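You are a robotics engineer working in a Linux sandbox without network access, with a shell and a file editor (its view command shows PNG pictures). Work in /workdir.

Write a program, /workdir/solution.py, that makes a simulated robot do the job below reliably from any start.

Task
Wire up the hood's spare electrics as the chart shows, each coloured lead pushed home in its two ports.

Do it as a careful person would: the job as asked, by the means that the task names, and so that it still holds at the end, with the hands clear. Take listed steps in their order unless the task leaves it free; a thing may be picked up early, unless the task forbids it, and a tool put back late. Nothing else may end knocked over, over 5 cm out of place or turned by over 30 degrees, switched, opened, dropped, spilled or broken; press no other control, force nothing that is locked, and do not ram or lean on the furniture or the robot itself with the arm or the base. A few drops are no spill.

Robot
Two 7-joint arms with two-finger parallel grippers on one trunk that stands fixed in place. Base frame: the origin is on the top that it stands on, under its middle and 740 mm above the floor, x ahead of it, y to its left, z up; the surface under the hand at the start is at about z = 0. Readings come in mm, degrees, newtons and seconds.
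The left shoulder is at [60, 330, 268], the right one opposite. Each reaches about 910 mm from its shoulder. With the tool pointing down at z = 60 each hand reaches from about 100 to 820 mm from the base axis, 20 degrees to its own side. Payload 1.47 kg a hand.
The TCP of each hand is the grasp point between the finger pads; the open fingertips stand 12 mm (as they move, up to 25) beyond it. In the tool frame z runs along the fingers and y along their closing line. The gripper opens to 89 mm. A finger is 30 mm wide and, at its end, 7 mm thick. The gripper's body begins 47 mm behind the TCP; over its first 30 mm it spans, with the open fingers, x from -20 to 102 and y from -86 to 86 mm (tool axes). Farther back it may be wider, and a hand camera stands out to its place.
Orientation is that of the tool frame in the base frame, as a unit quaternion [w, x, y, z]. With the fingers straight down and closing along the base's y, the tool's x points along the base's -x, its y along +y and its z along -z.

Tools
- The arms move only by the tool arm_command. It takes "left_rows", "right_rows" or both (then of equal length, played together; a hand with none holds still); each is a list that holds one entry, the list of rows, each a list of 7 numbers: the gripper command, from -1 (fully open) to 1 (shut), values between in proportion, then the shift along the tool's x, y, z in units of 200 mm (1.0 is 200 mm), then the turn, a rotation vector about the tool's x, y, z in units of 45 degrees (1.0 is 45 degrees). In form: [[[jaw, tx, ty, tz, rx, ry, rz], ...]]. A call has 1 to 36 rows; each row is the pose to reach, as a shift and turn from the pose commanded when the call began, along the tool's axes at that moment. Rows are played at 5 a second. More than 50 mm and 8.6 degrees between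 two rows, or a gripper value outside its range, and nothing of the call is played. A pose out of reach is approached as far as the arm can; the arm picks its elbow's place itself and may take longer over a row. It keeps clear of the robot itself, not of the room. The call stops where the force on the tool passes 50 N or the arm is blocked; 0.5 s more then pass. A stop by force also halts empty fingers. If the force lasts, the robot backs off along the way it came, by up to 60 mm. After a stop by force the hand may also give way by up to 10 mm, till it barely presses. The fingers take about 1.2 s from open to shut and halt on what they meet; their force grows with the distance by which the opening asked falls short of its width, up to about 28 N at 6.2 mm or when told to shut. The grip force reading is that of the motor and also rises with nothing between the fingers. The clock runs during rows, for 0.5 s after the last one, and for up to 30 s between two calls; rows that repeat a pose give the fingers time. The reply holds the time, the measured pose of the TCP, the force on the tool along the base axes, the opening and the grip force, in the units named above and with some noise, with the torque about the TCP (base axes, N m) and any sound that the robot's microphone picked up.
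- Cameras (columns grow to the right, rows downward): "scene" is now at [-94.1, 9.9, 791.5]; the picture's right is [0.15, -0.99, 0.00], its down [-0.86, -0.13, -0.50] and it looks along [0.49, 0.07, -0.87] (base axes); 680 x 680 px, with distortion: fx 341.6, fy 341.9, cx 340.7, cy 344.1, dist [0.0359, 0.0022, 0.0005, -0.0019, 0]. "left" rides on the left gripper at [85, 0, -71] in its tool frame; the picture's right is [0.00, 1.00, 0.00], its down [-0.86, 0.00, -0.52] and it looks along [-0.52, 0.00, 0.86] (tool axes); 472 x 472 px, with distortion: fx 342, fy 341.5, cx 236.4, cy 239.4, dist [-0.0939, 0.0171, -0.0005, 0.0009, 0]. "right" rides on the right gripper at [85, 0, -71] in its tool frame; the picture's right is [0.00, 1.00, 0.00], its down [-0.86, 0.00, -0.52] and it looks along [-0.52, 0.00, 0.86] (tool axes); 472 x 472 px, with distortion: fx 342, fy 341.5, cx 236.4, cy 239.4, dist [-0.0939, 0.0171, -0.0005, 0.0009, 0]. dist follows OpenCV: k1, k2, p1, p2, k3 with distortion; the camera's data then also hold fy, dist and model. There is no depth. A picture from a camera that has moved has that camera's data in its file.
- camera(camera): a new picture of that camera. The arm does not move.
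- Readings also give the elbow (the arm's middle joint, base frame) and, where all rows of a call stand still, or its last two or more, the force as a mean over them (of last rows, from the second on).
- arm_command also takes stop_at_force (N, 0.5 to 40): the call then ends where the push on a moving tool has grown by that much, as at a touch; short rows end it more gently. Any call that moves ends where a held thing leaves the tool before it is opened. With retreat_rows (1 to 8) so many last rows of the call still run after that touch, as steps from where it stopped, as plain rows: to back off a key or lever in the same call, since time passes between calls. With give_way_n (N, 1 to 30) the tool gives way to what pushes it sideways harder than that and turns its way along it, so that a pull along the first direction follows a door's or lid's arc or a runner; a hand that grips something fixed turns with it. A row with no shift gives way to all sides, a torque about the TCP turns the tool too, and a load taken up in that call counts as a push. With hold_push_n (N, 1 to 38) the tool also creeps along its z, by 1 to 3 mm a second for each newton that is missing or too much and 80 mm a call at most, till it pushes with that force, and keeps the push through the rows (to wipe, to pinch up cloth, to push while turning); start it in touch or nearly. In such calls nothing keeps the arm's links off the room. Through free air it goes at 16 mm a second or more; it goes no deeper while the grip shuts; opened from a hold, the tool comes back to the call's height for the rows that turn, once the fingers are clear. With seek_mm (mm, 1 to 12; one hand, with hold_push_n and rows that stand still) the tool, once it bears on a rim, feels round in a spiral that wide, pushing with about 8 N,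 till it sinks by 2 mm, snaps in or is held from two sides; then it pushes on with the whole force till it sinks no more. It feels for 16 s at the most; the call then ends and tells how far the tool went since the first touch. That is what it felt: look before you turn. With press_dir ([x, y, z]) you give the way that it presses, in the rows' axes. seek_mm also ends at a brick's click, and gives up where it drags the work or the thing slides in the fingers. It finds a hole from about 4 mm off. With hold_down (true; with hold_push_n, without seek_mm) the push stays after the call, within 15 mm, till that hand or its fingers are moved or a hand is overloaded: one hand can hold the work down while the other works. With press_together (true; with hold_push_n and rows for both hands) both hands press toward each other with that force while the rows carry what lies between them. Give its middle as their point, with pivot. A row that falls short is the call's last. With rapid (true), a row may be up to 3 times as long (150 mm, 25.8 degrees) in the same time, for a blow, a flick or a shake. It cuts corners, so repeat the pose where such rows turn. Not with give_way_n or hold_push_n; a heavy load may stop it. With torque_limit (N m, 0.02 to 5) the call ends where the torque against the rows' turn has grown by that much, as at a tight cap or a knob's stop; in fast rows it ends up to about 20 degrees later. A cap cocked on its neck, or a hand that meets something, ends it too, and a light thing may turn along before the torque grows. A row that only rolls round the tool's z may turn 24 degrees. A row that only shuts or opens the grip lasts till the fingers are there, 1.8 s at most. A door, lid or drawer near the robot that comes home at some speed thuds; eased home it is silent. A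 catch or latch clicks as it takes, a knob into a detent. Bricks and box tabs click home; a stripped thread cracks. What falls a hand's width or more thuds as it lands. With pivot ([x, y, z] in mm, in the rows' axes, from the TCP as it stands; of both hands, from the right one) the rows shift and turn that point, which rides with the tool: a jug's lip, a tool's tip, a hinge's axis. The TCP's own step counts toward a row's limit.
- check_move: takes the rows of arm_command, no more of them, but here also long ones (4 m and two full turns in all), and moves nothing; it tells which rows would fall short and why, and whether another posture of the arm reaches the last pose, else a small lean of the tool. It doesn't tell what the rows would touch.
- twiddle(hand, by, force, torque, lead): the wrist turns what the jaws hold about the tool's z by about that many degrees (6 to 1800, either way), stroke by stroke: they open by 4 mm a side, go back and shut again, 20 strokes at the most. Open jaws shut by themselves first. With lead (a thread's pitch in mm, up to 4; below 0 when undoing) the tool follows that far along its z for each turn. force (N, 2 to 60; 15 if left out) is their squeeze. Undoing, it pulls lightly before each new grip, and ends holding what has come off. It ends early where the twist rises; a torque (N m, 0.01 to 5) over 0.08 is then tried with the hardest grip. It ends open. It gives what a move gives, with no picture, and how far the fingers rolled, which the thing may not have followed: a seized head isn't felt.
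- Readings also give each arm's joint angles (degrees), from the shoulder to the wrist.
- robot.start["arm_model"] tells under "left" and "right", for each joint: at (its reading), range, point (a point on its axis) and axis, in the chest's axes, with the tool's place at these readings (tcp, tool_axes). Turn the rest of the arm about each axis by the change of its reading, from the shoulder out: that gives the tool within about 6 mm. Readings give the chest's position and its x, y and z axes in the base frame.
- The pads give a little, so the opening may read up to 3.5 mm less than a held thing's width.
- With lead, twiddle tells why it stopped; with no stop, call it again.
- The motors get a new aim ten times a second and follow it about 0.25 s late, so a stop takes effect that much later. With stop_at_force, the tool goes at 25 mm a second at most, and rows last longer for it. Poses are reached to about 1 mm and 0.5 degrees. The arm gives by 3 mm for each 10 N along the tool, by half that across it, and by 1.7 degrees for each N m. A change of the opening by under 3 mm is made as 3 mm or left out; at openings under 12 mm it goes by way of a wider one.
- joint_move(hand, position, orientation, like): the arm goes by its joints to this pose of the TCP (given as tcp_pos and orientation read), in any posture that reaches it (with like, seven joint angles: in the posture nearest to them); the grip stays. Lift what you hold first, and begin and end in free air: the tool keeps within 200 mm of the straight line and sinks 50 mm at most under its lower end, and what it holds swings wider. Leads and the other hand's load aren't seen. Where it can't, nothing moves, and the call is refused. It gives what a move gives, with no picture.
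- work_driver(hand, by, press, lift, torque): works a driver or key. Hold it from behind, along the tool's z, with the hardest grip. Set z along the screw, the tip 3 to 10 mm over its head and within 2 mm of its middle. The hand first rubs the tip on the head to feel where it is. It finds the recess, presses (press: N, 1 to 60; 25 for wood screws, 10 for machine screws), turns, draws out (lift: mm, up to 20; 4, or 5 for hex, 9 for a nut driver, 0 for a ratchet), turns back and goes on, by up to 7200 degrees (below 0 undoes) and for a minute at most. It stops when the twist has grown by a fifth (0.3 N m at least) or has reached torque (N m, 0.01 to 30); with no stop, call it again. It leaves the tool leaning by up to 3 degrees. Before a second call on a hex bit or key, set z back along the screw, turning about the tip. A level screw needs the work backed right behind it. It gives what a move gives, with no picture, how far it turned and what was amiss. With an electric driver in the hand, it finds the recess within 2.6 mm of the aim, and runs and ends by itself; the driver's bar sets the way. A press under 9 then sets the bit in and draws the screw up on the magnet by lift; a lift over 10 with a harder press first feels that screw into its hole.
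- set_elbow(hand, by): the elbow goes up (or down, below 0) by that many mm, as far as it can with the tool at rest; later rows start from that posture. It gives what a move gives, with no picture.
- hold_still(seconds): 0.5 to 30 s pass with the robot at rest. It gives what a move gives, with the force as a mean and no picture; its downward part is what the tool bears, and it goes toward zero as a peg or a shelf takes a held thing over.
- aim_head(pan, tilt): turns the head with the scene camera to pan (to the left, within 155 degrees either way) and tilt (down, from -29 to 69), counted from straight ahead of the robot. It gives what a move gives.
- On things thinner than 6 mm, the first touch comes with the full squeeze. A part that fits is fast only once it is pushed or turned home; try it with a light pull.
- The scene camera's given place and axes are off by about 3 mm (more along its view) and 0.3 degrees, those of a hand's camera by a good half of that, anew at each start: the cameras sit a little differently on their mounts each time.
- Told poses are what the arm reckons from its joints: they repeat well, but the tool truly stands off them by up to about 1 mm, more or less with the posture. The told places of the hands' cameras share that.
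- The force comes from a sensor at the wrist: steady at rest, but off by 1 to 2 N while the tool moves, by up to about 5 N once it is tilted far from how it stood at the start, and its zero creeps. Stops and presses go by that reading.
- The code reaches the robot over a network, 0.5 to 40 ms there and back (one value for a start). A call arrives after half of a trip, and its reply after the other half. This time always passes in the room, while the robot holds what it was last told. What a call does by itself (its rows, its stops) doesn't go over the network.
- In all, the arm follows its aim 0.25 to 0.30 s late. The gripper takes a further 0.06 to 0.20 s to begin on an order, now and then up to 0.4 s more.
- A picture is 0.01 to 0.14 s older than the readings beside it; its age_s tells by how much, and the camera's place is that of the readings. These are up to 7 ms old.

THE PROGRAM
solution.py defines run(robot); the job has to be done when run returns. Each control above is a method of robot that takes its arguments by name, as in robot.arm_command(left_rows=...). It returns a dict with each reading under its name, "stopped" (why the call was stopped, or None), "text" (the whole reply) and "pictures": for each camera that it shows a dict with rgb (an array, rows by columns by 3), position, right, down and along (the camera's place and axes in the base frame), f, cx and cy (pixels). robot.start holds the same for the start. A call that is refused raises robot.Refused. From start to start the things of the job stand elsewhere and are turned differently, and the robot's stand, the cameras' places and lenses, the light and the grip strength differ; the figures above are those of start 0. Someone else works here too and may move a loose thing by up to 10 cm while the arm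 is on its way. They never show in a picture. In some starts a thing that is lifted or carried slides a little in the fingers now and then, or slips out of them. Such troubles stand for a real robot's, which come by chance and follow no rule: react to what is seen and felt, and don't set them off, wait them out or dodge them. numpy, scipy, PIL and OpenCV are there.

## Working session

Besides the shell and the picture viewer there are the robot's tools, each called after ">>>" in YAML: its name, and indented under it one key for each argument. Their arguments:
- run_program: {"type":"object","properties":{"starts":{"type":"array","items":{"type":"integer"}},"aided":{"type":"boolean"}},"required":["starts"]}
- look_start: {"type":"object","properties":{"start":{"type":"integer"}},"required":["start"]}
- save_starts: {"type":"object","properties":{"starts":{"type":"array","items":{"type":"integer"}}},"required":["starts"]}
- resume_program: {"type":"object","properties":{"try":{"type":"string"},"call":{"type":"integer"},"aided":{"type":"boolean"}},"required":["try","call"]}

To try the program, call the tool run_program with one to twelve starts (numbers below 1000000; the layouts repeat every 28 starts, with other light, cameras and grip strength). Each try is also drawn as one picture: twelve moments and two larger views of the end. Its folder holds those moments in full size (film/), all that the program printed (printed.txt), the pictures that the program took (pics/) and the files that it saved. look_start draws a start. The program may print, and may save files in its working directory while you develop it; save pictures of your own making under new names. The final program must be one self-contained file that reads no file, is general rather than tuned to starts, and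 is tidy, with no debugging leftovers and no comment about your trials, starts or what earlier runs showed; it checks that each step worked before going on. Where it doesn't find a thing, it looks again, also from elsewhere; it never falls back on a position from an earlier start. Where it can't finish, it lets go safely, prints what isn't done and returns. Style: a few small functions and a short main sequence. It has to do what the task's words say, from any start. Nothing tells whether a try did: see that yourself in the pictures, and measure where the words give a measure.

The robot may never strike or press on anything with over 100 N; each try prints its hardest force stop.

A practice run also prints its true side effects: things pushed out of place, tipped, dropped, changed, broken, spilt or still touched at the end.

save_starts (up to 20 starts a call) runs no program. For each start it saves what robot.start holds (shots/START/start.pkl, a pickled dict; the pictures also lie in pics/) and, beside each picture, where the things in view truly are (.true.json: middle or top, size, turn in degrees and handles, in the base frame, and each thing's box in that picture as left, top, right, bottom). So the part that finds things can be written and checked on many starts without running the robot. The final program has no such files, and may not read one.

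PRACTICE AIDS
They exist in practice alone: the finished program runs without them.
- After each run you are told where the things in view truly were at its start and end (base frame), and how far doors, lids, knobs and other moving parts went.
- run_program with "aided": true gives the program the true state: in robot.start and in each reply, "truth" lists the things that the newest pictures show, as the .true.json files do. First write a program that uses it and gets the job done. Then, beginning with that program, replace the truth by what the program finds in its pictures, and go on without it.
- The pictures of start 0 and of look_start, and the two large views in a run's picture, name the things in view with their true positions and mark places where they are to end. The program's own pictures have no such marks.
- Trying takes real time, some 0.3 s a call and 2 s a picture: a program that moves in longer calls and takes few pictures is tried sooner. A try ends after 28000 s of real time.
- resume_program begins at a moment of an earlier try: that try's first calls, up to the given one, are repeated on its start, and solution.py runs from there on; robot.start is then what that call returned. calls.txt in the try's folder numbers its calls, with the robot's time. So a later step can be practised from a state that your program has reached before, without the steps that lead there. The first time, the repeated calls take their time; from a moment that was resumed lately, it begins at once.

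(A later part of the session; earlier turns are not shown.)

```bash
cd /workdir && sed -n 1,560p solution.py
```

```text
"""Wires the hood's units as their chart shows. Lengths are in mm, angles in degrees, forces in N."""
from collections import namedtuple
from itertools import combinations, islice, permutations, product

import cv2
import numpy as np
from numpy.linalg import norm
from scipy import optimize
from scipy.spatial.transform import Rotation

# The board of units, measured ahead of its face and left of the switch unit's middle.
PORTS = np.r_[360, 330, 300, 235, 205, 135:-136:-30, -205:-326:-30].astype(float)
PORT_Z, BOX_TOP, BENCH = 42., 72., 600.
MAT, WOOD = (100, 117, 108), (115, 88, 55)
TOPS = [(0, 85, -350, 385, (70, 62, 52)), (0, 85, 275, 385, (190, 190, 188)),
        (48, 73, 331, 372, (165, 38, 35)), (0, 85, 179, 261, (175, 172, 138)),
        (0, 85, -160, 160, (115, 118, 130)), (42, 79, -99, 100, (180, 180, 175)),
        (0, 85, -350, -180, (48, 50, 54))]

# Each lead's colour as the chart prints it, and its tone (see tone) against the mat.
INKS = dict(green=(70, 130, 80), purple=(100, 60, 150), brown=(115, 85, 65), pink=(235, 150, 185),
            blue=(50, 90, 175), red=(195, 45, 50), white=(235, 235, 235), yellow=(235, 205, 60),
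            black=(45, 45, 48), orange=(230, 125, 55))
TONES = dict(green=(-.18, -.39, -.37), purple=(-.12, .4, .59), brown=(-.36, .36, -.21), pink=(.25, .49, .17),
             blue=(-.17, -.27, .48), red=(-.31, 1., .02), white=(.5, .12, .04), yellow=(.02, .26, -.98),
             black=(-.8, .09, .04), orange=(-.18, .61, -.62))
NEUTRAL, SURE, DOUBTFUL, FAINT = ('white', 'black'), .6, .48, .36
PLUG_RADIUS, PLUG_HALF, CORD_RADIUS, LEAD_LENGTH, FLUSH, TILTS = 6., 12., 1.6, 400., 1.4, (-14., 19.)

# The hand: the open finger's outline (tool x, z), its working opening and the TCP's working heights.
FINGER = np.array([(-14.3, -24), (-14.3, 10.4), (14.2, 10.4), (25.7, -.9), (25.7, -25)])
OUTLINE = np.array([(18, 45), (18, -45), (-30, 60), (-30, -60), (-105, 45), (-105, -45)])
OPENING, GRIP_BACK = 22., 9.
TOUCH_Z, GRIP_Z, SKIM_Z, CARRY_Z, CLEAR_Z, LOOK_Z, SURVEY_Z, HANG_Z = 25.2, 28.5, 38., 92., 170., 180., 270., 430.
UP, ARM_BASES = np.array([0., 0., 1.]), np.array([(60., 330., 0.), (60., -330., 0.)])

# A loose plug as it was seen, and a way to take hold of a lead: where the fingers shut, the half width of what is
# there, how high over the mat they stay, from how far behind they come, and how the tool is turned and tilted.
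Plug = namedtuple('Plug', 'middle yaw score tilt', defaults=(0,))
Hold = namedtuple('Hold', 'grip radius clearance run_up flip tilt', defaults=(0, 0, 0))


class Stuck(Exception):
    """A step that could not be done."""


# ---------------------------------------------------------------- geometry

def first(items):
    return items[0]


def heading(yaw):
    return np.array([np.cos(np.radians(yaw)), np.sin(np.radians(yaw)), 0.])


def bearing(vector):
    return np.degrees(np.arctan2(vector[1], vector[0]))


def wrap(angle):
    return (angle + 180) % 360 - 180


class Frame:
    """Level axes on the bench: ahead along yaw, left and up."""

    def __init__(self, origin, yaw):
        self.origin, self.yaw = np.array([origin[0], origin[1], 0.]), yaw
        self.axes = np.array([heading(yaw), heading(yaw + 90), UP])

    def at(self, ahead, left=0., up=0.):
        return self.origin + np.stack(np.broadcast_arrays(ahead, left, up), -1) @ self.axes

    def local(self, point):
        return (point - self.origin) @ self.axes.T

    def pose(self, ahead, left, up, pitch=0.):
        """The tool there, fingers down and pitched forward, its camera behind it."""
        return self.at(ahead, left, up), Rotation.from_euler('ZY', [self.yaw, 180 - pitch], degrees=True)


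def at_height(pose, up):
    return np.r_[pose[0][:2], up], pose[1]


def raised(pose):
    return at_height(pose, max(pose[0][2], CLEAR_Z))


def swung(pose, pivot, turn):
    turn = Rotation.from_rotvec(turn, degrees=True)
    return pivot + turn.apply(pose[0] - pivot), turn * pose[1]


def steps_along(start, path, pace):
    """The poses of a path, cut into steps that the arm takes in one row each."""
    steps = []
    for (p, r), (goal, facing) in zip([start, *path], path):
        turn = (r.inv() * facing).as_rotvec()
        count = int(max(norm(goal - p) / pace, np.degrees(norm(turn)) / 8.4)) + 1
        steps += [(p + k * (goal - p), r * Rotation.from_rotvec(k * turn)) for k in np.arange(1, count + 1) / count]
    return steps


def polish(misfit, start, steps):
    simplex = start + np.eye(len(start) + 1, len(start), -1) * steps
    return optimize.minimize(misfit, start, method='Nelder-Mead',
                             options=dict(initial_simplex=simplex, xatol=.05, fatol=1e-4))


# ---------------------------------------------------------------- pictures

def camera_axes(pic):
    return np.array([pic['right'], pic['down'], pic['along']])


def project(pic, points):
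    x, y, z = np.moveaxis((points - pic['position']) @ camera_axes(pic).T, -1, 0)
    z = np.maximum(z, .4 * np.hypot(x, y) + 1e-6)
    x, y = x / z, y / z
    k1, k2, p1, p2, k3 = pic['dist']
    r2 = x * x + y * y
    gain = 1 + r2 * (k1 + r2 * (k2 + r2 * k3))
    return np.stack([pic['cx'] + pic['f'] * (x * gain + 2 * p1 * x * y + p2 * (r2 + 2 * x * x)),
                     pic['cy'] + pic['fy'] * (y * gain + 2 * p2 * x * y + p1 * (r2 + 2 * y * y))], -1)


def sample(pic, image, points, outside=np.nan):
    """What an image taken like pic shows at a grid of points in the room."""
    pixels = project(pic, points).astype(np.float32)
    return cv2.remap(image, pixels[..., 0], pixels[..., 1], cv2.INTER_LINEAR, borderValue=(outside,) * 4)


def soften(image, width):
    return cv2.GaussianBlur(image, (0, 0), width)


def log_colour(rgb):
    return np.log(np.asarray(rgb, np.float32) + 12)


def tone(rgb, ground):
    """Lightness, redness and blueness of a colour against the ground that it lies on."""
    r, g, b = np.moveaxis(np.log((rgb / ground + .1) / 1.1), -1, 0)
    return np.stack([(r + g + b) / 3, r - g, b - g], -1).astype(np.float32)


def camera_error(pic, position, rotation, width):
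    """How far a hand camera sits off its told place, in its own axes, from the open fingers' outline."""
    edge = np.diff(FINGER, axis=0)[:, None]
    along = FINGER[:-1, None] + np.linspace(.2, .8, 15)[:, None] * edge
    outward = edge[..., ::-1] * (-1, 1) / norm(edge, axis=-1, keepdims=True)
    xz = np.array([along + outward, along - outward]).reshape(2, -1, 2)
    points = np.concatenate([np.insert(xz, 1, y, -1) for y in (width / 2, -width / 2)], 1)
    points = position + points @ rotation.as_matrix().T

    def misfit(error):
        outside, inside = sample(pic, grey, points - error @ camera_axes(pic))
        return np.nanmean(inside - outside)

    error = np.zeros(3)
    for blur in (4, 1.2):
        grey = soften(log_colour(pic['rgb']).mean(-1), blur)
        error = polish(misfit, error, 1).x
    return error


# ---------------------------------------------------------------- the board and its chart

def board_model():
    """Points on the units' tops and faces and on the mat before them, with their colours."""
    rows = [(a, BOX_TOP) for a in range(2, 85, 4)] + [(0, z) for z in range(16, 70, 8)]
    rows += [(-3, 9)] + [(a, 0) for a in range(-26, -10, 4)]
    ahead, left, up = points = np.array([np.broadcast_arrays(a, np.arange(-368., 405, 4), z)
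                                         for a, z in rows]).swapaxes(0, 1)
    colours = np.where(up[..., None] == 9, WOOD, MAT)
    for near, far, rightmost, leftmost, colour in TOPS:
        colours[(ahead >= near) & (ahead < far) & (left >= rightmost) & (left < leftmost) & (up > 12)] = colour
    return points, log_colour(colours)


def match_board(pic):
    """The board's frame in a picture of the head camera, and how well the board matches there."""
    def detail(image):
        image = image + 2 * (image - image.mean(-1, keepdims=True))
        return image - cv2.blur(image, (41, 41))

    def rough(yaw):
        turned = Frame((0, 0), yaw)
        view = detail(sample(pic, image, turned.at(ahead, left, BOX_TOP), 4.5))
        match = cv2.matchTemplate(view, model[points[2, :, 0] == BOX_TOP], cv2.TM_CCOEFF_NORMED)
        _, score, _, (j, i) = cv2.minMaxLoc(match)
        return score, *turned.at(ahead[i, j] - points[0, 0, 0], left[i, j] - points[1, 0, 0])[:2], yaw

    def misfit(x):
        view = detail(sample(pic, image, Frame(x, x[2]).at(*points), 4.5))
        return -np.corrcoef(view.ravel(), model.ravel())[0, 1]

    points, colours = board_model()
    model, image = detail(colours), log_colour(pic['rgb'])
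    ahead, left = np.mgrid[100:800:4., -800:800:4.]
    fit = polish(misfit, np.array(max(map(rough, np.arange(-90, 90, 3.)))[1:]), (12, 8, 2))
    return Frame(fit.x, fit.x[2]), -fit.fun


def dark_spots(pic):
    """How much each pixel is like the middle of a small hole."""
    narrow = cv2.morphologyEx(soften(log_colour(pic['rgb']).mean(-1), 1), cv2.MORPH_BLACKHAT, np.ones((15, 15)))
    return np.tanh(8 * (soften(narrow, 2) - soften(narrow, 4)))


def match_ports(board, pics, shift, turn):
    """The board's frame, within a shift and a turn, that fits the row of port holes, and the share that fit."""
    def moved(x):
        return Frame(board.at(x[0], x[1]), board.yaw + np.clip(x[2], -turn, turn))

    def holes(x):
        points = moved(x).at(0, PORTS[None], PORT_Z)
        return np.concatenate([sample(pic, dark, points)[0] for pic, dark in zip(pics, spots)])

    def misfit(x):
        return -np.nansum(holes(x))

    spots = [dark_spots(pic) for pic in pics]
    guesses = np.mgrid[-shift:shift + 1:2, -shift:shift + 1:2, -turn:turn + .1:.5].reshape(3, -1).T
    best = min((polish(misfit, guess, (1, 1, .2)).x for guess in sorted(guesses, key=misfit)[:16]), key=misfit)
    seen = holes(best)
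    return moved(best), np.mean(seen[np.isfinite(seen)] > .25)


def match_chart(pic, board):
    """Each colour's two ports, from the coloured dots under the chart's port names; None if unclear."""
    def reading(row, start, scale):
        cost = unlike[row, np.round(start + scale * (PORTS[0] - PORTS)).astype(int)]
        colours = optimize.linear_sum_assignment(cost.repeat(2, 1))[1] // 2
        return cost[:, colours].trace(), colours, cost[:, colours]

    height, left = np.mgrid[30:-50:-1., 290:-290:-1.]
    view = sample(pic, pic['rgb'], board.at(218 + .342 * height, left, 275 + .94 * height), 0)
    paper = cv2.morphologyEx(cv2.blur(view, (3, 3)), cv2.MORPH_CLOSE, np.ones((41, 41))) + 1.
    ink = tone(cv2.blur(view, (3, 7)), paper)
    unlike = norm((ink[:, :, None] - tone(np.array(list(INKS.values())), 235.)) * (.7, 1, 1), axis=-1)
    _, colours, cost = min((reading(row, start, scale) for row in range(10, 70, 3) for start in range(30, 190)
                            for scale in np.linspace(.525, .545, 5)), key=first)
    dearer = cost - cost.diagonal()[:, None]
    if (dearer + dearer.T)[colours[:, None] != colours].min() > .1:
        return {name: list(PORTS[colours == k]) for k, name in enumerate(INKS)}


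# ---------------------------------------------------------------- the leads on the mat

def mat_colour(rgb, known):
    """The bare mat's colour at every place of a view, under the light that falls there."""
    hue = tone(rgb, np.median(rgb[known], 0) + 1.)[..., 1:]
    plain = cv2.erode(np.float32(known & (norm(hue, axis=-1) < .25)), np.ones((3, 3)))[..., None]
    filled = soften(rgb * plain, 12) / (soften(plain, 12)[..., None] + 1e-9)
    return cv2.medianBlur(np.where(plain > 0, rgb, filled).astype(np.uint8), 41) + 1.


def lead_shares(rgb, mat):
    """For every pixel, how likely it shows each lead and not the mat, a shadow or another lead's fringe."""
    tones = np.array(list(TONES.values()))
    ratios = 1.1 * np.exp(tones @ np.linalg.inv([[1 / 3, 1, 0], [1 / 3, -1, -1], [1 / 3, 0, 1]])) - .1
    expected = np.float32(mat[:, :, None] * ratios)
    expected = tone(expected / np.maximum(expected.max(-1, keepdims=True) / 255, 1), mat[:, :, None])
    expected = np.insert(expected, len(TONES), (-.15, 0, 0), 2)
    shading = [.35 if name in NEUTRAL else .15 for name in TONES] + [.25]
    seen = tone(rgb, mat)[:, :, None]
    off = seen - expected
    off[..., 0] = .35 * np.maximum(abs(off[..., 0]) - shading, 0)
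    odds = np.exp(-45 * norm(off, axis=-1) / (.7 + norm(expected[..., 1:], axis=-1)))
    shares = np.float32(odds / odds.sum(-1, keepdims=True))[..., :-1]
    around = soften(shares * norm(seen * np.float32((.5, 1, 1)), axis=-1) ** 2, 1.5)
    return shares * (around == around.max(-1, keepdims=True))


class TopView:
    """A hand camera's picture laid flat at a height, a pixel to the millimetre, and sorted by colour."""

    def __init__(self, pic, board, height=PLUG_RADIUS):
        self.board, self.eye, self.height = board, board.local(pic['position']), height
        rays = [(x, y, 1) for x in (-.72, .72) for y in (-.74, .08)] @ camera_axes(pic) @ board.axes.T
        corners = (self.eye + rays * (height - self.eye[2]) / rays[:, 2:])[:, :2]
        self.corner = corners.min(0)
        ahead, left = np.indices(np.ptp(corners, axis=0).astype(int)) + self.corner[:, None, None]
        points = board.at(ahead, left, height)
        column, row = np.moveaxis(project(pic, points), -1, 0)
        off_robot = norm((points[:, :, None] - [(0, 0, 0), *ARM_BASES])[..., :2], axis=-1) > (115, 72, 72)
        self.known = ((abs(row - 132) < 130) & (abs(column - 235.5) < 233) & (abs(left) < BENCH)
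                      & ((ahead < -8 - height / 14) | (abs(left - 17) > 390)) & off_robot.all(-1))
        self.rgb = sample(pic, soften(pic['rgb'], .7), points, 0)
        shares = lead_shares(self.rgb, mat_colour(self.rgb, self.known)) * self.known[..., None]
        self.leads, self.things = dict(zip(TONES, np.moveaxis(shares, -1, 0).copy())), shares.sum(-1)

    def cells(self, points):
        """The rows and columns at which points on or above the view's plane appear."""
        rays = self.board.local(points) - self.eye
        return self.eye[:2] + rays[..., :2] * np.maximum((self.height - self.eye[2]) / rays[..., 2:], 1) - self.corner

    def at(self, image, points, outside=0.):
        cells = np.float32(self.cells(points))
        return cv2.remap(image, cells[..., 1], cells[..., 0], cv2.INTER_LINEAR, borderValue=outside)

    def shows(self, points):
        return self.at(np.float32(self.known), points).min() > .5

    def lead(self, colour):
        """The shares of one colour, filled in where other cords pass over it."""
        bridged = cv2.morphologyEx(self.leads[colour], cv2.MORPH_CLOSE, np.ones((11, 11)))
        return soften(np.minimum(bridged, self.leads[colour] + cv2.dilate(self.things - self.leads[colour], None)), .8)

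    def likeness(self, image, frame, front=18):
        """How well a plug lying in this frame, seen from its cord up to front, explains an image."""
        along, across = np.mgrid[-34.:front, -10:11.]
        beyond = abs(across) - np.interp(along, [-24, -23, -13, -12, 12, 13], [1.6, 2.6, 4.3, 6, 6, -9])
        seen = self.at(image, frame.at(along, across))
        return seen[beyond <= 0].mean() - seen[beyond > 1].mean()

    def plugs(self, colour, ports=(), need=DOUBTFUL):
        """The plugs of a colour that are clear enough, wholly in view and not in these ports, the clearest first."""
        def misfit(x):
            return -self.likeness(image, Frame(x, x[2]))

        image, found = self.lead(colour), []
        for port in ports:
            self.draw(image, self.board.at([0, -28], port, PORT_Z), 17, 0)
        blobs = cv2.blur(image, (9, 9)) - cv2.blur(image, (31, 31))
        for _ in range(6):
            _, strength, _, cell = cv2.minMaxLoc(blobs)
            if strength < .3:
                break
            spot = self.board.at(*(self.corner + cell[::-1]))
            guesses = (np.r_[(spot + shift * heading(yaw))[:2], yaw]
                       for yaw in range(0, 360, 10) for shift in range(-12, 13, 4))
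            fit = polish(misfit, min(guesses, key=misfit), (2, 2, 5))
            plug = Plug(np.r_[fit.x[:2], 0], wrap(fit.x[2]), -fit.fun)
            cv2.circle(blobs, cell, 12, 0, -1)
            found += [plug] * int(plug.score > need)
        found.sort(key=lambda plug: -plug.score)
        return [plug for k, plug in enumerate(found) if self.shows(Frame(*plug[:2]).at(*np.mgrid[-30:11:10, -3:4:6]))
                and not any(np.all(abs(Frame(*other[:2]).local(plug.middle)[:2]) < (30, 9)) for other in found[:k])]

    def stretches(self, colour):
        """Frames along a lead wherever it lies fairly straight, single or doubled, each with its half width there."""
        cells = np.argwhere(self.leads[colour] > .4)
        for cell in cells[::40]:
            offsets = cells - cell
            (thin, long), axes = np.linalg.eigh(np.cov(offsets[norm(offsets, axis=1) < 28].T, bias=True))
            across, along = (offsets @ axes).T
            low, high = np.percentile(across[(abs(along) < 19) & (abs(across) < 15)], (2, 98))
            if long > 2 * thin + 50:
                middle = self.board.at(*(self.corner + cell + axes[:, 0] * (low + high) / 2))
                yield Frame(middle, self.board.yaw + bearing(axes[:, 1])), max((high - low) / 2, CORD_RADIUS)

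    def draw(self, image, line, width, value):
        cv2.polylines(image, [np.int32(self.cells(np.array(line))[:, ::-1].round())], False, value, width)

    def area(self, image, frame, back, front, width, up=0.):
        """How much of an image lies in a strip along a frame."""
        return self.at(image, frame.at(*np.mgrid[-back:front, -width:width + 1.], up)).sum()

    def crowding(self, colour, hold, wired):
        """The area of other things in the fingers' way. On a plug they stay above the cords that lie on the mat."""
        on_plug, away, over = hold.clearance > CORD_RADIUS, np.ones_like(self.things), np.zeros_like(self.things)
        for ends, width in ([-45, 0], 9), ([-3 if on_plug else -20, 26], int(2 * hold.radius + 6)):
            self.draw(away, hold.grip.at(ends), width, 0)
            self.draw(over, hold.grip.at(ends), width // 3, 1)
        rest = {name: share * np.maximum(away, over * (name != colour)) for name, share in self.leads.items()}
        things = sum(rest.values()) + np.float32(~self.known) / 15
        hanging = sum((rest[name] for name in wired), things * over)
        plugs = away * cv2.morphologyEx(self.things, cv2.MORPH_OPEN, np.ones((8, 8)))
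        landing, width = Frame(hold.grip.at(-hold.run_up), hold.grip.yaw), 14 + hold.radius
        above = max(self.area(hanging, landing, 17, 20, width, up) for up in (0, 24, PORT_Z))
        below = self.area(plugs + hanging / 8 if on_plug else things, hold.grip, 17, 20, width)
        return above * (.5 if hold.run_up else 1) + below

    def gap(self, colour, port):
        """How far a plug of this colour stands out of a port; infinite if it is not in it."""
        def fit(gap, side):
            return self.likeness(image, Frame(self.board.at(-PLUG_HALF - gap, port + side), self.board.yaw), -2)

        image = self.lead(colour)
        score, gap = max((fit(gap, side), gap) for gap in np.arange(-4, 14, .25) for side in range(-3, 4))
        return gap if score > .35 else np.inf


# ---------------------------------------------------------------- the arms

class Arm:
    """An arm's kinematics, to try out postures before the arm takes them."""

    def __init__(self, model, chest):
        self.rest, (self.low, self.high) = np.radians(model['at']), np.radians(model['range']).T
        self.points, self.tcp = np.add(model['point'], chest), np.add(model['tcp'], chest)
        self.base, self.axes = self.points[0], model['axis'] / norm(model['axis'], axis=1, keepdims=True)
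        self.tool = np.transpose(model['tool_axes'])

    def forward(self, angles):
        """The tool's place and axes, and each joint's place and axis."""
        turned, shift, joints = np.eye(3), np.zeros(3), []
        turns = Rotation.from_rotvec(self.axes * (angles - self.rest)[:, None]).as_matrix()
        for point, axis, turn in zip(self.points, self.axes, turns):
            joints.append((turned @ point + shift, turned @ axis))
            shift, turned = shift + turned @ (point - turn @ point), turned @ turn
        return turned @ self.tcp + shift, turned @ self.tool, *np.swapaxes(joints, 0, 1)

    def pose(self, angles):
        tcp, tool, _, _ = self.forward(angles)
        return tcp, Rotation.from_matrix(tool)

    def azimuth(self, point):
        """The first joint's angle that turns the arm toward a point."""
        return bearing(point - self.base) * self.axes[0, 2]

    def follow(self, angles, poses, ease=(1,) * 7):
        """The postures that take the tool through poses with the least joint motion; None if out of reach."""
        postures = []
        for goal, facing in poses:
            for _ in range(30):
                tcp, tool, places, axes = self.forward(angles)
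                error = np.r_[goal - tcp, 300 * Rotation.from_matrix(facing.as_matrix() @ tool.T).as_rotvec()]
                if norm(error) < 1:
                    break
                jacobian, free = np.vstack([np.cross(axes, tcp - places).T, 300 * axes.T]), np.array(ease, float)
                for _ in range(2):
                    moving = jacobian * free
                    change = free * (moving.T @ np.linalg.solve(moving @ moving.T + 30 * np.eye(6), error))
                    free *= (angles + change > self.low) & (angles + change < self.high)
                angles = np.clip(angles + change / max(1, 3 * abs(change).max()), self.low, self.high)
            else:
                return None
            postures.append(angles)
        return postures

    def postures(self, pose):
        """Upright postures for a pose: the wrist straight or folded over, and wound either way."""
        azimuth = self.azimuth(pose[0])
        for twist, bend in ((0, 50), (168, -50), (-168, -50)):
            _, tool, _, axes = self.forward(np.radians([azimuth, 10, 0, 120, twist, bend, 0]))
            roll = wrap((bearing(pose[1].apply((0, 1, 0))) - bearing(tool[:, 1])) * np.sign(axes[6, 2]))
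            for winding in (roll - 360, roll, roll + 360):
                if abs(winding) < 210:
                    seed = np.radians([azimuth, 10, 0, 120, twist, bend, np.clip(winding, -170, 170)])
                    yield from self.follow(seed, [pose], (1, 1, .4, 1, .3, 1, 1)) or []

    def strain(self, postures, board):
        """How awkward postures are: above 1, the arm comes too near the wall, the chart, the robot or a joint's end."""
        tcp, tool, places, _ = map(np.array, zip(*map(self.forward, postures)))
        elbow = places[:, 3]
        parts = np.array([*np.linspace(elbow, places[:, 5], 4), places[:, 6], tcp, tcp + tool @ (70, 0, -70)])
        radii = np.array([105, 90, 75, 65, 55, 30, 40])[:, None]
        ahead, left, up = np.moveaxis(board.local(parts), -1, 0)
        pole, other, own = (norm((parts - self.base * side)[..., :2], axis=-1) for side in (0, (1, -1, 1), 1))
        gaps = [np.array([np.maximum(110 + .36 * up - ahead, abs(left) - 300), pole - 25, other - 80]) - radii,
                left + BENCH - np.array([110, 115, 120, 125, 90, 60, 60])[:, None],
                left[0] + BENCH - np.interp(up[0], (490, 525), (140, 110)),
                own[-2:] - 112, np.where(ahead[-2] > 5, up[-2] - 150, 60),
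                ((171, 167) - np.degrees(np.abs(postures)[:, [3, 6]])) * (6, 3), (np.degrees(postures)[:, 5] + 89) * 8]
        sideways = np.cross(UP, tcp - self.base)
        swing = abs(np.sum((elbow - self.base) * sideways, -1)) / norm(sideways, axis=-1)
        return max(1 - min(map(np.min, gaps)) / 60, swing.max() / 290)


def folded(posture):
    return abs(posture[4]) > np.pi / 2


def with_wrist(posture, azimuth, shoulder, elbow, bend):
    """An upright posture whose wrist is folded and wound as in another."""
    twist, bend = (168 * np.sign(posture[4]), -bend) if folded(posture) else (0, bend)
    return np.r_[np.radians([azimuth, shoulder, 0, elbow, twist, bend]), np.clip(posture[6], -2.5, 2.5)]


class Hand:
    """One arm with its gripper and camera, working at a board."""

    def __init__(self, robot, side, board):
        self.robot, self.side, self.board, self.opening = robot, side, board, OPENING
        self.sign = 1 if side == 'left' else -1
        self.arm = Arm(robot.start['arm_model'][side], robot.start['chest position'])
        self.read(robot.start)
        self.camera_error = camera_error(robot.start['pictures'][side], *self.pose, self.width)

    def read(self, reply, aim=None):
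        """Take in a reply and note the pose that later rows count from; tells whether the tool got to its aim."""
        position, orientation, angles, force, self.width = (reply[f'{self.side}_{name}'] for name in (
            'tcp_pos', 'orientation', 'joint angles', 'wrist_force', 'gripper_width'))
        self.angles, self.heard = np.radians(angles), reply['text'].partition('heard:')[2].partition('\n')[0]
        self.pose = np.array(position), Rotation.from_quat(np.roll(orientation, -1))
        off = norm(self.pose[0] - aim[0]) if aim else np.inf
        there = off < 16 and not reply['stopped'] and 'commanded pose' not in reply['text']
        self.aim = aim if there and (off < 2 or norm(force) > 6) else self.pose
        return there

    def rows(self, poses):
        origin, back = self.aim[0], self.aim[1].inv()
        return {self.side + '_rows': [[np.r_[1 - self.opening / 44.7, back.apply(p - origin) / 200,
                                             (back * r).as_rotvec(degrees=True) / 45].tolist() for p, r in poses]]}

    def move(self, *path, opening=None, pace=45, **options):
        """Go straight from pose to pose; tells whether the last one was reached."""
        self.opening = self.opening if opening is None else opening
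        steps = steps_along(self.aim, path or [self.aim], pace)
        calls = [steps[k:k + 36] for k in range(0, len(steps), 36)]
        return all(self.read(self.robot.arm_command(**self.rows(call), **options), call[-1]) for call in calls)

    def feel(self, *path, force, pace):
        """Go from pose to pose until something resists; tells whether the last one was reached."""
        return self.move(*path, pace=pace, stop_at_force=force)

    def carry(self, *path):
        """Take what is held along a path, unless its cord catches; tells whether it got there."""
        return self.feel(*path, force=10, pace=10)

    def seek(self, reach):
        """Feel round for a hole ahead, this far to each side, and push into it."""
        self.move(self.pose)
        self.read(self.robot.arm_command(**self.rows([self.aim]), hold_push_n=26, seek_mm=reach, press_dir=[-1, 0, 0]))

    def rise(self):
        if self.aim[0][2] < CLEAR_Z - 10:
            self.move(raised(self.aim))

    def way_to(self, posture):
        """A clear way to a posture, or None. A wrist swings wide as it is rewound, so it does that in the open."""
        def clear(way):
            between = np.linspace([self.angles, *way[:-1]], way, 7)[1:].reshape(-1, 7)[1:]
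            return self.arm.strain(between, self.board) < 1

        azimuth = self.arm.azimuth(self.board.at(-130, 180 * self.sign))
        direct = [[posture]] * int(np.all(abs(posture - self.angles)[[4, 6]] < (1.5, 3.5)))
        detours = [[with_wrist(q, azimuth + turn, *((-7, 117, 72) if folded(q) else (-38, 141, 77)))
                    for q in (self.angles, posture)] + [posture] for turn in (0, -10, -20, 10)]
        return next(filter(clear, direct + detours), None)

    def plan(self, *path):
        """The ways to postures from which the arm can go down a path and up again, the easiest first."""
        choices, top = [], raised(path[0])
        for posture in self.arm.postures(top):
            along = self.arm.follow(posture, steps_along(top, [*path, raised(path[-1])], 45))
            strain = self.arm.strain(along, self.board) if along else np.inf
            way = strain < 1 and self.way_to(posture)
            if way:
                choices.append((strain + .2 * len(way), way))
        return [way for _, way in sorted(choices, key=first)]

    def go(self, way):
        """Go by the joints from posture to posture; tells whether the last one was reached."""
        for posture in way:
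            pose = self.arm.pose(posture)
            try:
                reply = self.robot.joint_move(hand=self.side, position=pose[0].tolist(),
                                              orientation=np.roll(pose[1].as_quat(), 1).tolist(),
                                              like=np.degrees(posture).tolist())
            except self.robot.Refused:
                return False
            if not self.read(reply, pose):
                return False
        return True
```

```bash
cd /workdir && sed -n 560,1100p solution.py
```

```text
        return True

    def travel(self, *path):
        """Go through free air to above a path's first pose, in a posture that suits the whole path."""
        self.rise()
        return any(self.go(way) and 'fall short' not in self.robot.check_move(**self.rows(path))['text']
                   for rank in range(3) for way in self.plan(*path)[rank:rank + 1])

    def park(self):
        """Draw the hand in, high over its base, where the other arm can pass under it."""
        self.rise()
        self.go([with_wrist(self.angles, 0, -45, 98, 88)])

    def picture(self, pose):
        """Settle at a pose near by and take a picture."""
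        self.move(pose)
        pic = dict(self.robot.camera(camera=self.side)['pictures'][self.side])
        pic['position'] = pic['position'] + self.camera_error @ camera_axes(pic)
        return pic

    def grasp(self, path, radius=PLUG_RADIUS, least=PLUG_RADIUS):
        """Come down along a path and shut; unless something of a radius between these is held, let go."""
        if self.move(at_height(path[0], path[0][0][2] + 42), opening=2 * radius + 10):
            self.feel(*path, force=6, pace=4)
        if np.all(abs(self.aim[0] - path[-1][0]) < (4, 4, 3)):
            self.move(opening=0)
        return self.holds(radius, least) or self.let_go()

    def holds(self, radius=PLUG_RADIUS, least=PLUG_RADIUS):
        return not self.opening and 2 * least - 2.5 < self.width < 2 * radius + 1.3

    def let_go(self):
        """Ease off, open the fingers, draw back from the board's face and rise."""
        back = np.clip(self.board.local(self.pose[0])[0] + 30, 0, 12)
        self.move(self.pose)
        self.move(opening=max(self.opening or self.width + 8, OPENING))
        if back:
            self.move((self.aim[0] - back * self.board.axes[0], self.aim[1]), pace=6)
        self.move(at_height(self.aim, max(self.aim[0][2], CARRY_Z + 15)), pace=20)
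        self.rise()

    def set_down(self, *path):
        """Carry what is held along a path, as far as it goes easily, and lay it on the mat."""
        if path and self.holds(OPENING, CORD_RADIUS):
            self.carry(*path)
        if self.holds(OPENING, CORD_RADIUS):
            self.feel(at_height(self.aim, GRIP_Z + 1), force=6, pace=4)
        self.let_go()


# ---------------------------------------------------------------- handling one plug

def body_hold(plug, run_up=0):
    grip = Frame(plug.middle - GRIP_BACK * heading(plug.yaw), plug.yaw)
    return Hold(grip, PLUG_RADIUS, GRIP_Z - TOUCH_Z, run_up, tilt=plug.tilt)


def loose_holds(view, colour, plug):
    """Holds on a lead's plugs or anywhere along it, facing a plug of it or away from that."""
    holds = [body_hold(seen) for seen in view.plugs(colour, need=SURE)]
    for grip, radius in view.stretches(colour):
        grip = Frame(grip.origin, grip.yaw + 180 * (grip.local(plug.middle + 30 * heading(plug.yaw))[0] < 0))
        holds.append(Hold(grip, radius, CORD_RADIUS / 2))
    return [hold._replace(flip=flip) for hold in holds for flip in (0, 180)]


def poses(frame, flip, *stations):
    """The tool at stations (ahead, up) on a frame's axis."""
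    return tuple(Frame(frame.at(ahead), frame.yaw + flip).pose(0, 0, up) for ahead, up in stations)


def way_in(hold):
    """Down behind whatever hangs over a plug, forward just above it, which pushes those cords aside, and down."""
    level = poses(hold.grip, hold.flip, (-hold.run_up, SKIM_Z), (0, SKIM_Z), (0, TOUCH_Z + hold.clearance))
    low_end = hold.grip.at(GRIP_BACK + PLUG_HALF * np.sign(hold.tilt), 0, PLUG_RADIUS)
    return tuple(swung(pose, low_end, hold.tilt * hold.grip.axes[1]) for pose in level)


def way_out(hold):
    """Back the same way, on until the plug's tip is clear of those cords, and up."""
    back = -hold.run_up - 15
    return poses(hold.grip, hold.flip, (back + 13, GRIP_Z + 4), (back, GRIP_Z + 15), (back, CARRY_Z))


def hoist(place, up, flip=0):
    """With one end of a lead: so high that the other end hangs free over a place, and down till that touches."""
    over = Frame(place.at(40), place.yaw + flip)
    return tuple(over.pose(0, 0, z, 0 if flip else 25) for z in (up, min(up, HANG_Z)))


def way_to_lay(hold, near, far, up):
    """Up and down again, so that a lead's far plug comes to lie at one place and then its near plug at another."""
    return *way_out(hold), *hoist(far, up, hold.flip), *poses(near, hold.flip, (-40, SKIM_Z + 8))


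def port_pose(board, port, gap, grip_z=GRIP_Z):
    """The tool, holding a plug taken at this height a gap short of home. Beside an arm's base it leans away."""
    upright = board.pose(-gap - PLUG_HALF - GRIP_BACK, port, PORT_Z + grip_z - PLUG_RADIUS)
    bases = board.local(ARM_BASES) - (0, port, 0)
    lean = np.interp(norm(bases, axis=1), (115, 190), (20, 0)) @ np.sign(bases[:, 1])
    return swung(upright, board.at(0, port, PORT_Z), lean * board.axes[0])


def way_to_port(board, port, grip_z=GRIP_Z):
    """Over the finished cords, down before a port, up to it, and as far in as a push may go."""
    over = at_height(port_pose(board, port, 34), CARRY_Z + 28)
    return over, *(port_pose(board, port, gap, grip_z) for gap in (26, 20, -7))


def route(hold, board, port):
    return way_in(hold) + way_out(hold) + way_to_port(board, port)


def pick_up(hand, hold):
    """Take a plug, press it on the mat and lift it; gives the tool's height for it lying flat, or None."""
    if hand.grasp(way_in(hold)):
        hand.feel(at_height(hand.aim, TOUCH_Z - 6), force=13, pace=1.5)
        grip_z = GRIP_Z + min(hand.pose[0][2] - way_in(hold)[-1][0][2], .5)
        if not hand.holds():
            return hand.let_go()
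        if hand.carry(*way_out(hold)) and hand.holds():
            return grip_z
        hand.set_down()


def take_at_port(hand, port, gap):
    """Take hold of the plug in a port: from above or, as when a cord lies across it, from behind."""
    return any(hand.grasp([port_pose(hand.board, port, gap + back, GRIP_Z - 2) for back in way])
               for way in ((0,), (26, 0)))


def press_again(hand, port, gap):
    """Take hold of a plug that stands a gap out of its port and push it in; tells whether there was one."""
    if take_at_port(hand, port, gap + 1):
        hand.feel(port_pose(hand.board, port, -12, GRIP_Z - 2), force=26, pace=2)
        return True
    return False


def push_home(hand, port, grip_z, reach):
    """Push the held plug into a port, feeling this far for the hole if need be; tells whether it snapped in."""
    hand.feel(port_pose(hand.board, port, 4, grip_z), force=9, pace=2)
    for _ in range(2):
        if hand.holds() and hand.board.local(hand.pose[0])[0] > -21 - GRIP_BACK:
            hand.feel(port_pose(hand.board, port, -10, grip_z), force=26, pace=2)
        if hand.holds() and 'snap' not in hand.heard:
            hand.seek(reach)
        if 'snap' in hand.heard:
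            return True
    return False


def deliver(hand, port, grip_z, reach):
    """Carry the held plug to a port and push it home; failing that, lay it down again. Tells whether it is home."""
    origin, approach = hand.aim, way_to_port(hand.board, port, grip_z)[:-1]
    if hand.carry(*approach) and hand.holds():
        snapped = push_home(hand, port, grip_z, reach)
        if not snapped and hand.board.local(hand.pose[0])[0] > -10 - GRIP_BACK:
            hand.let_go()
            snapped = press_again(hand, port, 3) and 'snap' in hand.heard
        if snapped:
            hand.let_go()
            return True
        if not hand.opening:
            hand.move(approach[1], pace=8)
    hand.set_down(at_height(hand.aim, CARRY_Z + 28), at_height(origin, CARRY_Z))
    return False


# ---------------------------------------------------------------- the job

def find_board(robot):
    pic = robot.start['pictures']['scene']
    for pan, tilt in ((0, 55), (30, 55), (-30, 55), (None, None)):
        board, score = match_board(pic)
        if score > .4:
            return board
        if pan is None:
            raise Stuck('the board of units was not found')
        robot.aim_head(pan=pan, tilt=tilt)
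        pic = robot.camera(camera='scene')['pictures']['scene']


def cover(board, ports, plugs):
    """How badly a lead's cord, once it hangs between its ports, will lie over these plugs."""
    depth = 55 + np.sqrt(max((LEAD_LENGTH / 2 - 54) ** 2 - (np.ptp(ports) / 2) ** 2, 0))
    cord = board.at(*np.linspace([(-45, port) for port in ports], (-depth, np.mean(ports)), 20).T)
    return sum(np.exp(-(norm(cord - plug.middle, axis=-1).min() / 28) ** 2)
               * np.interp(board.local(plug.middle)[0], (-110, -60), (1, 3)) for plug in plugs)


class Job:
    """The two hands at the bench, the ports that they have filled and the loose plugs that they have seen."""

    def __init__(self, robot):
        self.board = find_board(robot)
        self.hands = [Hand(robot, side, self.board) for side in ('left', 'right')]
        self.busy, self.chart, self.tried, self.awkward = None, {}, [], set()
        self.filled, self.sightings = {colour: [] for colour in TONES}, {colour: [] for colour in TONES}

    def call(self, hand):
        """Give the bench to one hand."""
        if hand is not self.busy:
            self.hands[hand.sign > 0].park()
            self.busy = hand
        return hand

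    def able(self, *path):
        """The hands that can go along a path, the better placed one first."""
        def distance(hand):
            return max(norm(position - hand.arm.base) for position, _ in path) - 150 * (hand is self.busy)
        return (hand for hand in sorted(self.hands, key=distance) if hand.plan(*path))

    def send(self, *path):
        """The hand that has gone to above a path that it can follow; None if neither could."""
        return next((hand for hand in self.able(*path) if self.call(hand).travel(*path)), None)

    def read_chart(self):
        for ahead, left in ((-90, 0), (-70, 50), (-120, -30)):
            pose = self.board.pose(ahead, left, 380, 42)
            self.chart = self.send(pose) and match_chart(self.busy.picture(pose), self.board)
            if self.chart:
                return
        raise Stuck('the chart could not be read')

    def measure_ports(self, hand, shift, turn):
        """Correct a hand's frame of the board on the ports of its side, as its own camera sees them."""
        pics = []
        for left in (60, 270 if turn else 130, 170, -40, 110):
            pose = self.board.pose(-75, left * hand.sign, 125, 25)
            if self.call(hand).travel(pose):
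                pics.append(hand.picture(pose))
                board, share = match_ports(self.board, pics, shift, turn) if len(pics) > 1 else (None, 0)
                if share > .6:
                    hand.board = board
                    return board
        raise Stuck('the ports were not found')

    def view_of(self, place, up, height=PLUG_RADIUS):
        """The view from straight above a place, or from as near to that as a hand gets; None if none does."""
        ahead, left, _ = self.board.local(place)
        for inward, turn in product((0, 70, 140), (0, 50, -50, 100, -100)):
            eye = Frame(self.board.at(min(ahead, -25), left - inward * np.sign(left)), self.board.yaw + turn)
            pose = eye.pose(62, 0, up, -16)
            if self.send(pose):
                return TopView(self.busy.picture(pose), self.busy.board, height)

    def look(self, place, up, need=DOUBTFUL):
        """Look down on a place, and note the loose plugs there."""
        view = self.view_of(place, up)
        for colour in self.undone() if view else ():
            now = view.plugs(colour, self.chart[colour], min(need, DOUBTFUL))
            earlier = [p for p in self.sightings[colour] if all(norm(p.middle - q.middle) > 15 for q in now)
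                       and not view.shows(Frame(*p[:2]).at(*np.mgrid[-30:31:30, -30:31:30]))]
            self.sightings[colour] = now + earlier
        return view

    def loose(self, colour, need=SURE):
        return [plug for plug in self.sightings[colour] if plug.score > need]

    def order(self, colours):
        """The order of work in which the finished cords come to lie over the fewest loose plugs."""
        covers = {(a, b): cover(self.board, self.chart[a], self.loose(b)) for a, b in permutations(colours, 2)}
        return min(permutations(colours), key=lambda order: sum(map(covers.get, combinations(order, 2))))

    def times(self, point):
        """How often the fingers have been at a point in vain."""
        return sum(norm((point - other)[:2]) < 12 for other in self.tried)

    def choices(self, colour, plugs):
        """Some plugs, the handiest first, each with a port: near by, and not across the lead's other loose plug."""
        def effort(choice):
            plug, port = choice
            left, *mates = [self.board.local(p.middle)[1] for p in [plug] + self.loose(colour)]
            across = len(ports) > 1 and any((port - mate) * np.sign(left - mate) < 30 for mate in mates if mate != left)
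            return abs(port - left) + 300 * across - 500 * plug.score + 150 * self.times(plug.middle)

        ports = [port for port in self.chart[colour] if port not in self.filled[colour]]
        return sorted((min(product([plug], ports), key=effort) for plug in plugs), key=effort)

    def confirm(self, colour, need):
        """A close view of the handiest plug seen so far, from the side if it is hidden, and the plugs about it."""
        for _ in range(3):
            for plug, _ in self.choices(colour, self.loose(colour, need))[:1]:
                self.sightings[colour] = [p for p in self.sightings[colour] if p is not plug]
                for aside in (0, 100, -100):
                    view = self.look(plug.middle - 20 * heading(plug.yaw) + aside * self.board.axes[1], LOOK_Z, need)
                    seen = view.plugs(colour, self.chart[colour], need) if view else []
                    near = [p for p in seen if norm(p.middle - plug.middle) < 70]
                    if near:
                        return view, near
                    if seen:
                        break

    def find(self, colour, need):
        """As confirm, with a search of the bench if no plug turns up where one was last seen."""
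        side = np.sign(np.mean(self.chart[colour]))
        for spot in None, (-110, 200), (-270, 200), (-110, 30), (-110, 370), (-270, -30), (-270, 430), (-110, -200):
            if spot:
                self.look(self.board.at(spot[0], side * (spot[1] + 80 * (need == DOUBTFUL))), SURVEY_Z, need)
            found = self.confirm(colour, need)
            if found:
                return found

    def tilted(self, view, colour, plug):
        """A plug with how far a bent cord tilts its tip down, which makes it seem to turn as the camera goes by."""
        frame = Frame(*plug[:2])
        seen = [(*frame.local(view.board.at(*view.eye))[1:], 0)]
        for pose in (frame.pose(52, aside, LOOK_Z, -16) for aside in (90, -90)):
            if self.send(pose):
                pic = self.busy.picture(pose)
                same = [p for p in TopView(pic, self.busy.board).plugs(colour) if norm(p.middle - plug.middle) < 10]
                seen += [(*frame.local(pic['position'])[1:], wrap(p.yaw - plug.yaw)) for p in same]
        aside, height, turn = np.transpose(seen)
        slope = aside / height - np.mean(aside / height)
        return plug._replace(tilt=np.clip(slope @ turn / (slope @ slope + .02), *TILTS))

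    def blocked(self, hold):
        """Whether the units, the plugs in them or the wall leave no room for the hand."""
        fingers = hold.grip.at(*np.mgrid[-18 - hold.run_up:19:9, -22:23:11].reshape(2, -1))
        ahead, left, _ = self.board.local(fingers).T
        body = self.board.local(Frame(hold.grip.at(1.6 * hold.tilt), hold.grip.yaw + hold.flip).at(*OUTLINE.T))
        return (any(np.any((ahead > -42) & (abs(left - port) < 8)) for ports in self.filled.values() for port in ports)
                or np.any((body[:, 0] > -6) & (abs(body[:, 1] - 17) < 440)) or np.any(body[:, 1] < -BENCH))

    def rate(self, view, colour, holds):
        """Those holds for which there is room, each with the trouble that it may give."""
        def trouble(hold):
            repeats = self.times(hold.grip.origin) + self.times(hold.grip.at(-hold.run_up))
            return view.crowding(colour, hold, wired) + .8 * hold.run_up + .05 * hold.flip + 20 * repeats

        wired = [name for name in TONES if self.filled[name]]
        return [(trouble(hold), hold) for hold in holds if not self.blocked(hold)]

    def open_places(self, colour):
        """Places behind the finished cords, each with the trouble that the robot and other plugs near it may give."""
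        crowd = [(hand.arm.base, 290) for hand in self.hands] + [(np.zeros(3), 230)] + [(p, 60) for p in self.tried]
        crowd += [(plug.middle, 90) for other in TONES if other != colour for plug in self.loose(other)]
        return [(sum(max(room - norm((point - other)[:2]), 0) for other, room in crowd), point)
                for point in self.board.at(*np.mgrid[-250:-219:30, -330:331:30].reshape(2, -1))]

    def take(self, view, colour, plug, port, limit):
        """Try to take a plug by its body and push it home, if that gives little enough trouble."""
        for trouble, hold in sorted(self.rate(view, colour, [body_hold(plug), body_hold(plug, 24)]), key=first):
            hand = trouble < limit and self.send(*route(hold, self.board, port))
            if hand:
                grip_z = pick_up(hand, hold)
                if grip_z and deliver(hand, port, grip_z, min(5 + len(self.tried), 10)):
                    self.filled[colour].append(port)
                    self.sightings[colour] = [p for p in self.sightings[colour] if norm(p.middle - plug.middle) > 9]
                else:
                    self.tried += [plug.middle, hold.grip.at(-hold.run_up)]
                return True
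        return False

    def handholds(self, colour, plug, limit):
        """The best places to lift a loose lead by: a single cord near a plug, or else whatever of it is free."""
        def effort(choice):
            trouble, hold = choice
            return trouble + 3 * hold.radius + norm(hold.grip.origin - plug.middle) / 10

        for place in (plug.middle - 70 * heading(plug.yaw), plug.middle - 150 * self.board.axes[0]):
            view = self.view_of(place, LOOK_Z + 30, CORD_RADIUS)
            rated = self.rate(view, colour, loose_holds(view, colour, plug)) if view else []
            holds = [choice[1] for choice in sorted(rated, key=effort) if effort(choice) < limit + 15]
            yield from islice((hold for hold in holds if any(self.able(*way_in(hold), *way_out(hold)))), 3)

    def lay_out(self, colour, plug, limit):
        """Try to lift a loose lead clear of the others and lay it down in the open."""
        def effort(pair):
            (trouble, near), (more, far) = pair
            return trouble + more + abs(norm(near - far) - 170) / 2 + norm(near - plug.middle) / 5

        pairs = sorted(permutations(self.open_places(colour), 2), key=effort)[:60:6]
        for hold in self.handholds(colour, plug, limit):
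            for up, pair, turn in product((HANG_Z + 30, 230), pairs, (0, 40, -40)):
                places = [Frame(point, self.board.yaw + turn) for _, point in pair]
                hand = self.send(*way_in(hold), *way_to_lay(hold, *places, up))
                if hand:
                    if hand.grasp(way_in(hold), hold.radius, CORD_RADIUS):
                        hand.set_down(*way_to_lay(hold, *places, up))
                        self.sightings[colour] = [Plug(place.origin, place.yaw, 1) for place in places]
                    self.tried += [plug.middle, hold.grip.origin]
                    return True
        return False

    def lifts(self, colour, port):
        """Ways from a port to one of the lead's ports, high over an open place; as a last resort, the direct way."""
        def effort(choice):
            (trouble, point), goal = choice
            twisted = (self.board.local(point)[1] - goal) * (np.mean(self.chart[colour]) - goal) < 0
            return trouble + abs(norm(point - self.board.at(-55, goal)) - 250) / 2 + 40 * twisted

        def onward(choice):
            (_, point), goal = choice
            landed = Plug(point, bearing(point - self.board.at(-55, goal)), 1)
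            return any(self.able(*route(body_hold(landed), self.board, both - goal)))

        up, both = raised(port_pose(self.board, port, 49)), sum(self.chart[colour])
        choices = sorted(product(self.open_places(colour), self.chart[colour]), key=effort)
        for ((_, point), goal) in islice(filter(onward, choices), 20):
            for more, turn in product((100, 50, 10), (-30 * np.sign(port), 0)):
                yield (up, *hoist(Frame(point, self.board.yaw + turn), HANG_Z + more)), point, goal
        yield (up,), self.board.at(-150, port), both - port

    def draw_out(self, colour):
        """Unplug a lead's one end, lift the whole lead clear, let its other end down in the open and plug in again."""
        port, = self.filled[colour]
        for lift, point, goal in self.lifts(colour, port):
            hand = self.send(port_pose(self.board, port, -1), *lift, *way_to_port(self.board, goal))
            if hand:
                if not take_at_port(hand, port, -1):
                    return False
                if hand.feel(port_pose(hand.board, port, 28, GRIP_Z - 2), force=38, pace=2) and hand.holds():
                    goal = goal if hand.carry(*lift) else port
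                    self.filled[colour] = [goal] * deliver(hand, goal, GRIP_Z - 2, 8)
                else:
                    hand.let_go()
                    self.filled[colour] = [port] * press_again(hand, port, 2)
                    hand.let_go()
                self.sightings[colour] = [Plug(point, self.board.yaw, 1)]
                self.tried.append(point + 20 * self.board.axes[0])
                return True
        return False

    def advance(self, colour, attempt):
        """Take the most promising next step with a lead, if there is one. Unclear plugs are left for their cord."""
        found = self.find(colour, SURE)
        if not found and self.check(set(self.chart[colour]) - set(self.filled[colour])):
            return True
        if not self.filled[colour]:
            found = found or self.find(colour, DOUBTFUL) or self.find(colour, FAINT)
        elif attempt > 1:
            found = found or self.find(colour, DOUBTFUL)
        view, seen = found or (None, [])
        plugs = [self.tilted(view, colour, p) if colour in self.awkward else p for p in seen if p.score > DOUBTFUL]
        for limit in np.array([40, 100, 180, 300, 450]) + 15 * attempt:
            if any(self.take(view, colour, plug, port, limit) for plug, port in self.choices(colour, plugs)):
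                return True
            if self.draw_out(colour) if self.filled[colour] else seen and self.lay_out(colour, seen[0], limit):
                return True
        return False

    def plug_in(self, colour):
        """Fill one more of a colour's ports; tells whether that was done."""
        self.tried, count = [], len(self.filled[colour])
        for attempt in range(8):
            if not self.advance(colour, attempt) or len(self.filled[colour]) > count:
                break
            self.awkward.add(colour)
        return len(self.filled[colour]) > count

    def wire(self):
        """Fill the empty ports, first on the left and then on the right."""
        for side in (1, -1):
            colours = [colour for colour in self.undone() if np.mean(self.chart[colour]) * side > 0]
            for left in (110, 340) if colours else ():
                self.look(self.board.at(-120, side * left), SURVEY_Z)
            for colour in self.order(colours):
                while colour in self.undone() and self.plug_in(colour):
                    pass

    def owner(self, port):
        return next(colour for colour, ports in self.chart.items() if port in ports)

    def gaps(self, ports):
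        """How much farther than its neighbours each port's plug stands out; infinite where none is seen."""
        gaps = {}
        for group in np.split(PORTS[::-1], 4):
            if any(port in ports for port in group):
                view = self.view_of(self.board.at(-25, group.mean()), LOOK_Z, PORT_Z)
                seen = np.array([view.gap(self.owner(port), port) if view else np.inf for port in group])
                gaps.update(zip(group, seen - np.clip(np.median(seen), -3, 1)))
        return {port: gaps[port] for port in ports}

    def press(self, port, gap):
        """Push on the plug in a port; one that has never snapped in is laid down. Tells whether it is home."""
        hand = self.send(port_pose(self.board, port, 10), port_pose(self.board, port, -7))
        known = port in self.filled[self.owner(port)]
        if not hand or not press_again(hand, port, max(gap, 0) if gap < np.inf else 0):
            return known and gap < FLUSH
        if known or 'snap' in hand.heard:
            hand.let_go()
            return True
        hand.move(port_pose(hand.board, port, 26), pace=4)
        hand.set_down(port_pose(hand.board, port, 130, CARRY_Z - 36))
        return False

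    def check(self, ports):
        """Press on the plugs in some ports, as a tug on a cord can ease one out; tells whether there was one."""
        pressed = False
        for port, gap in self.gaps(ports).items():
            filled = self.filled[self.owner(port)]
            if port in filled or gap < np.inf:
                home, pressed = self.press(port, gap), True
                filled[:] = [other for other in filled if other != port] + [port] * int(home)
        return pressed

    def undone(self):
        return [colour for colour, ports in self.filled.items() if len(ports) < 2]


def run(robot):
    job = None
    try:
        job = Job(robot)
        job.read_chart()
        job.board = job.measure_ports(job.hands[0], shift=26, turn=3)
        job.measure_ports(job.hands[1], shift=10, turn=0)
        for _ in range(3):
            job.wire()
            job.check(PORTS)
            if not job.undone():
                break
    except (Stuck, robot.Refused) as trouble:
        print(f'Stopped: {trouble}')
    if job and job.busy:
        job.busy.set_down()
        job.busy.park()
    undone = job.undone() if job else list(TONES)
    print('Not wired: ' + ', '.join(undone) if undone else 'All leads are wired and checked.')
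```

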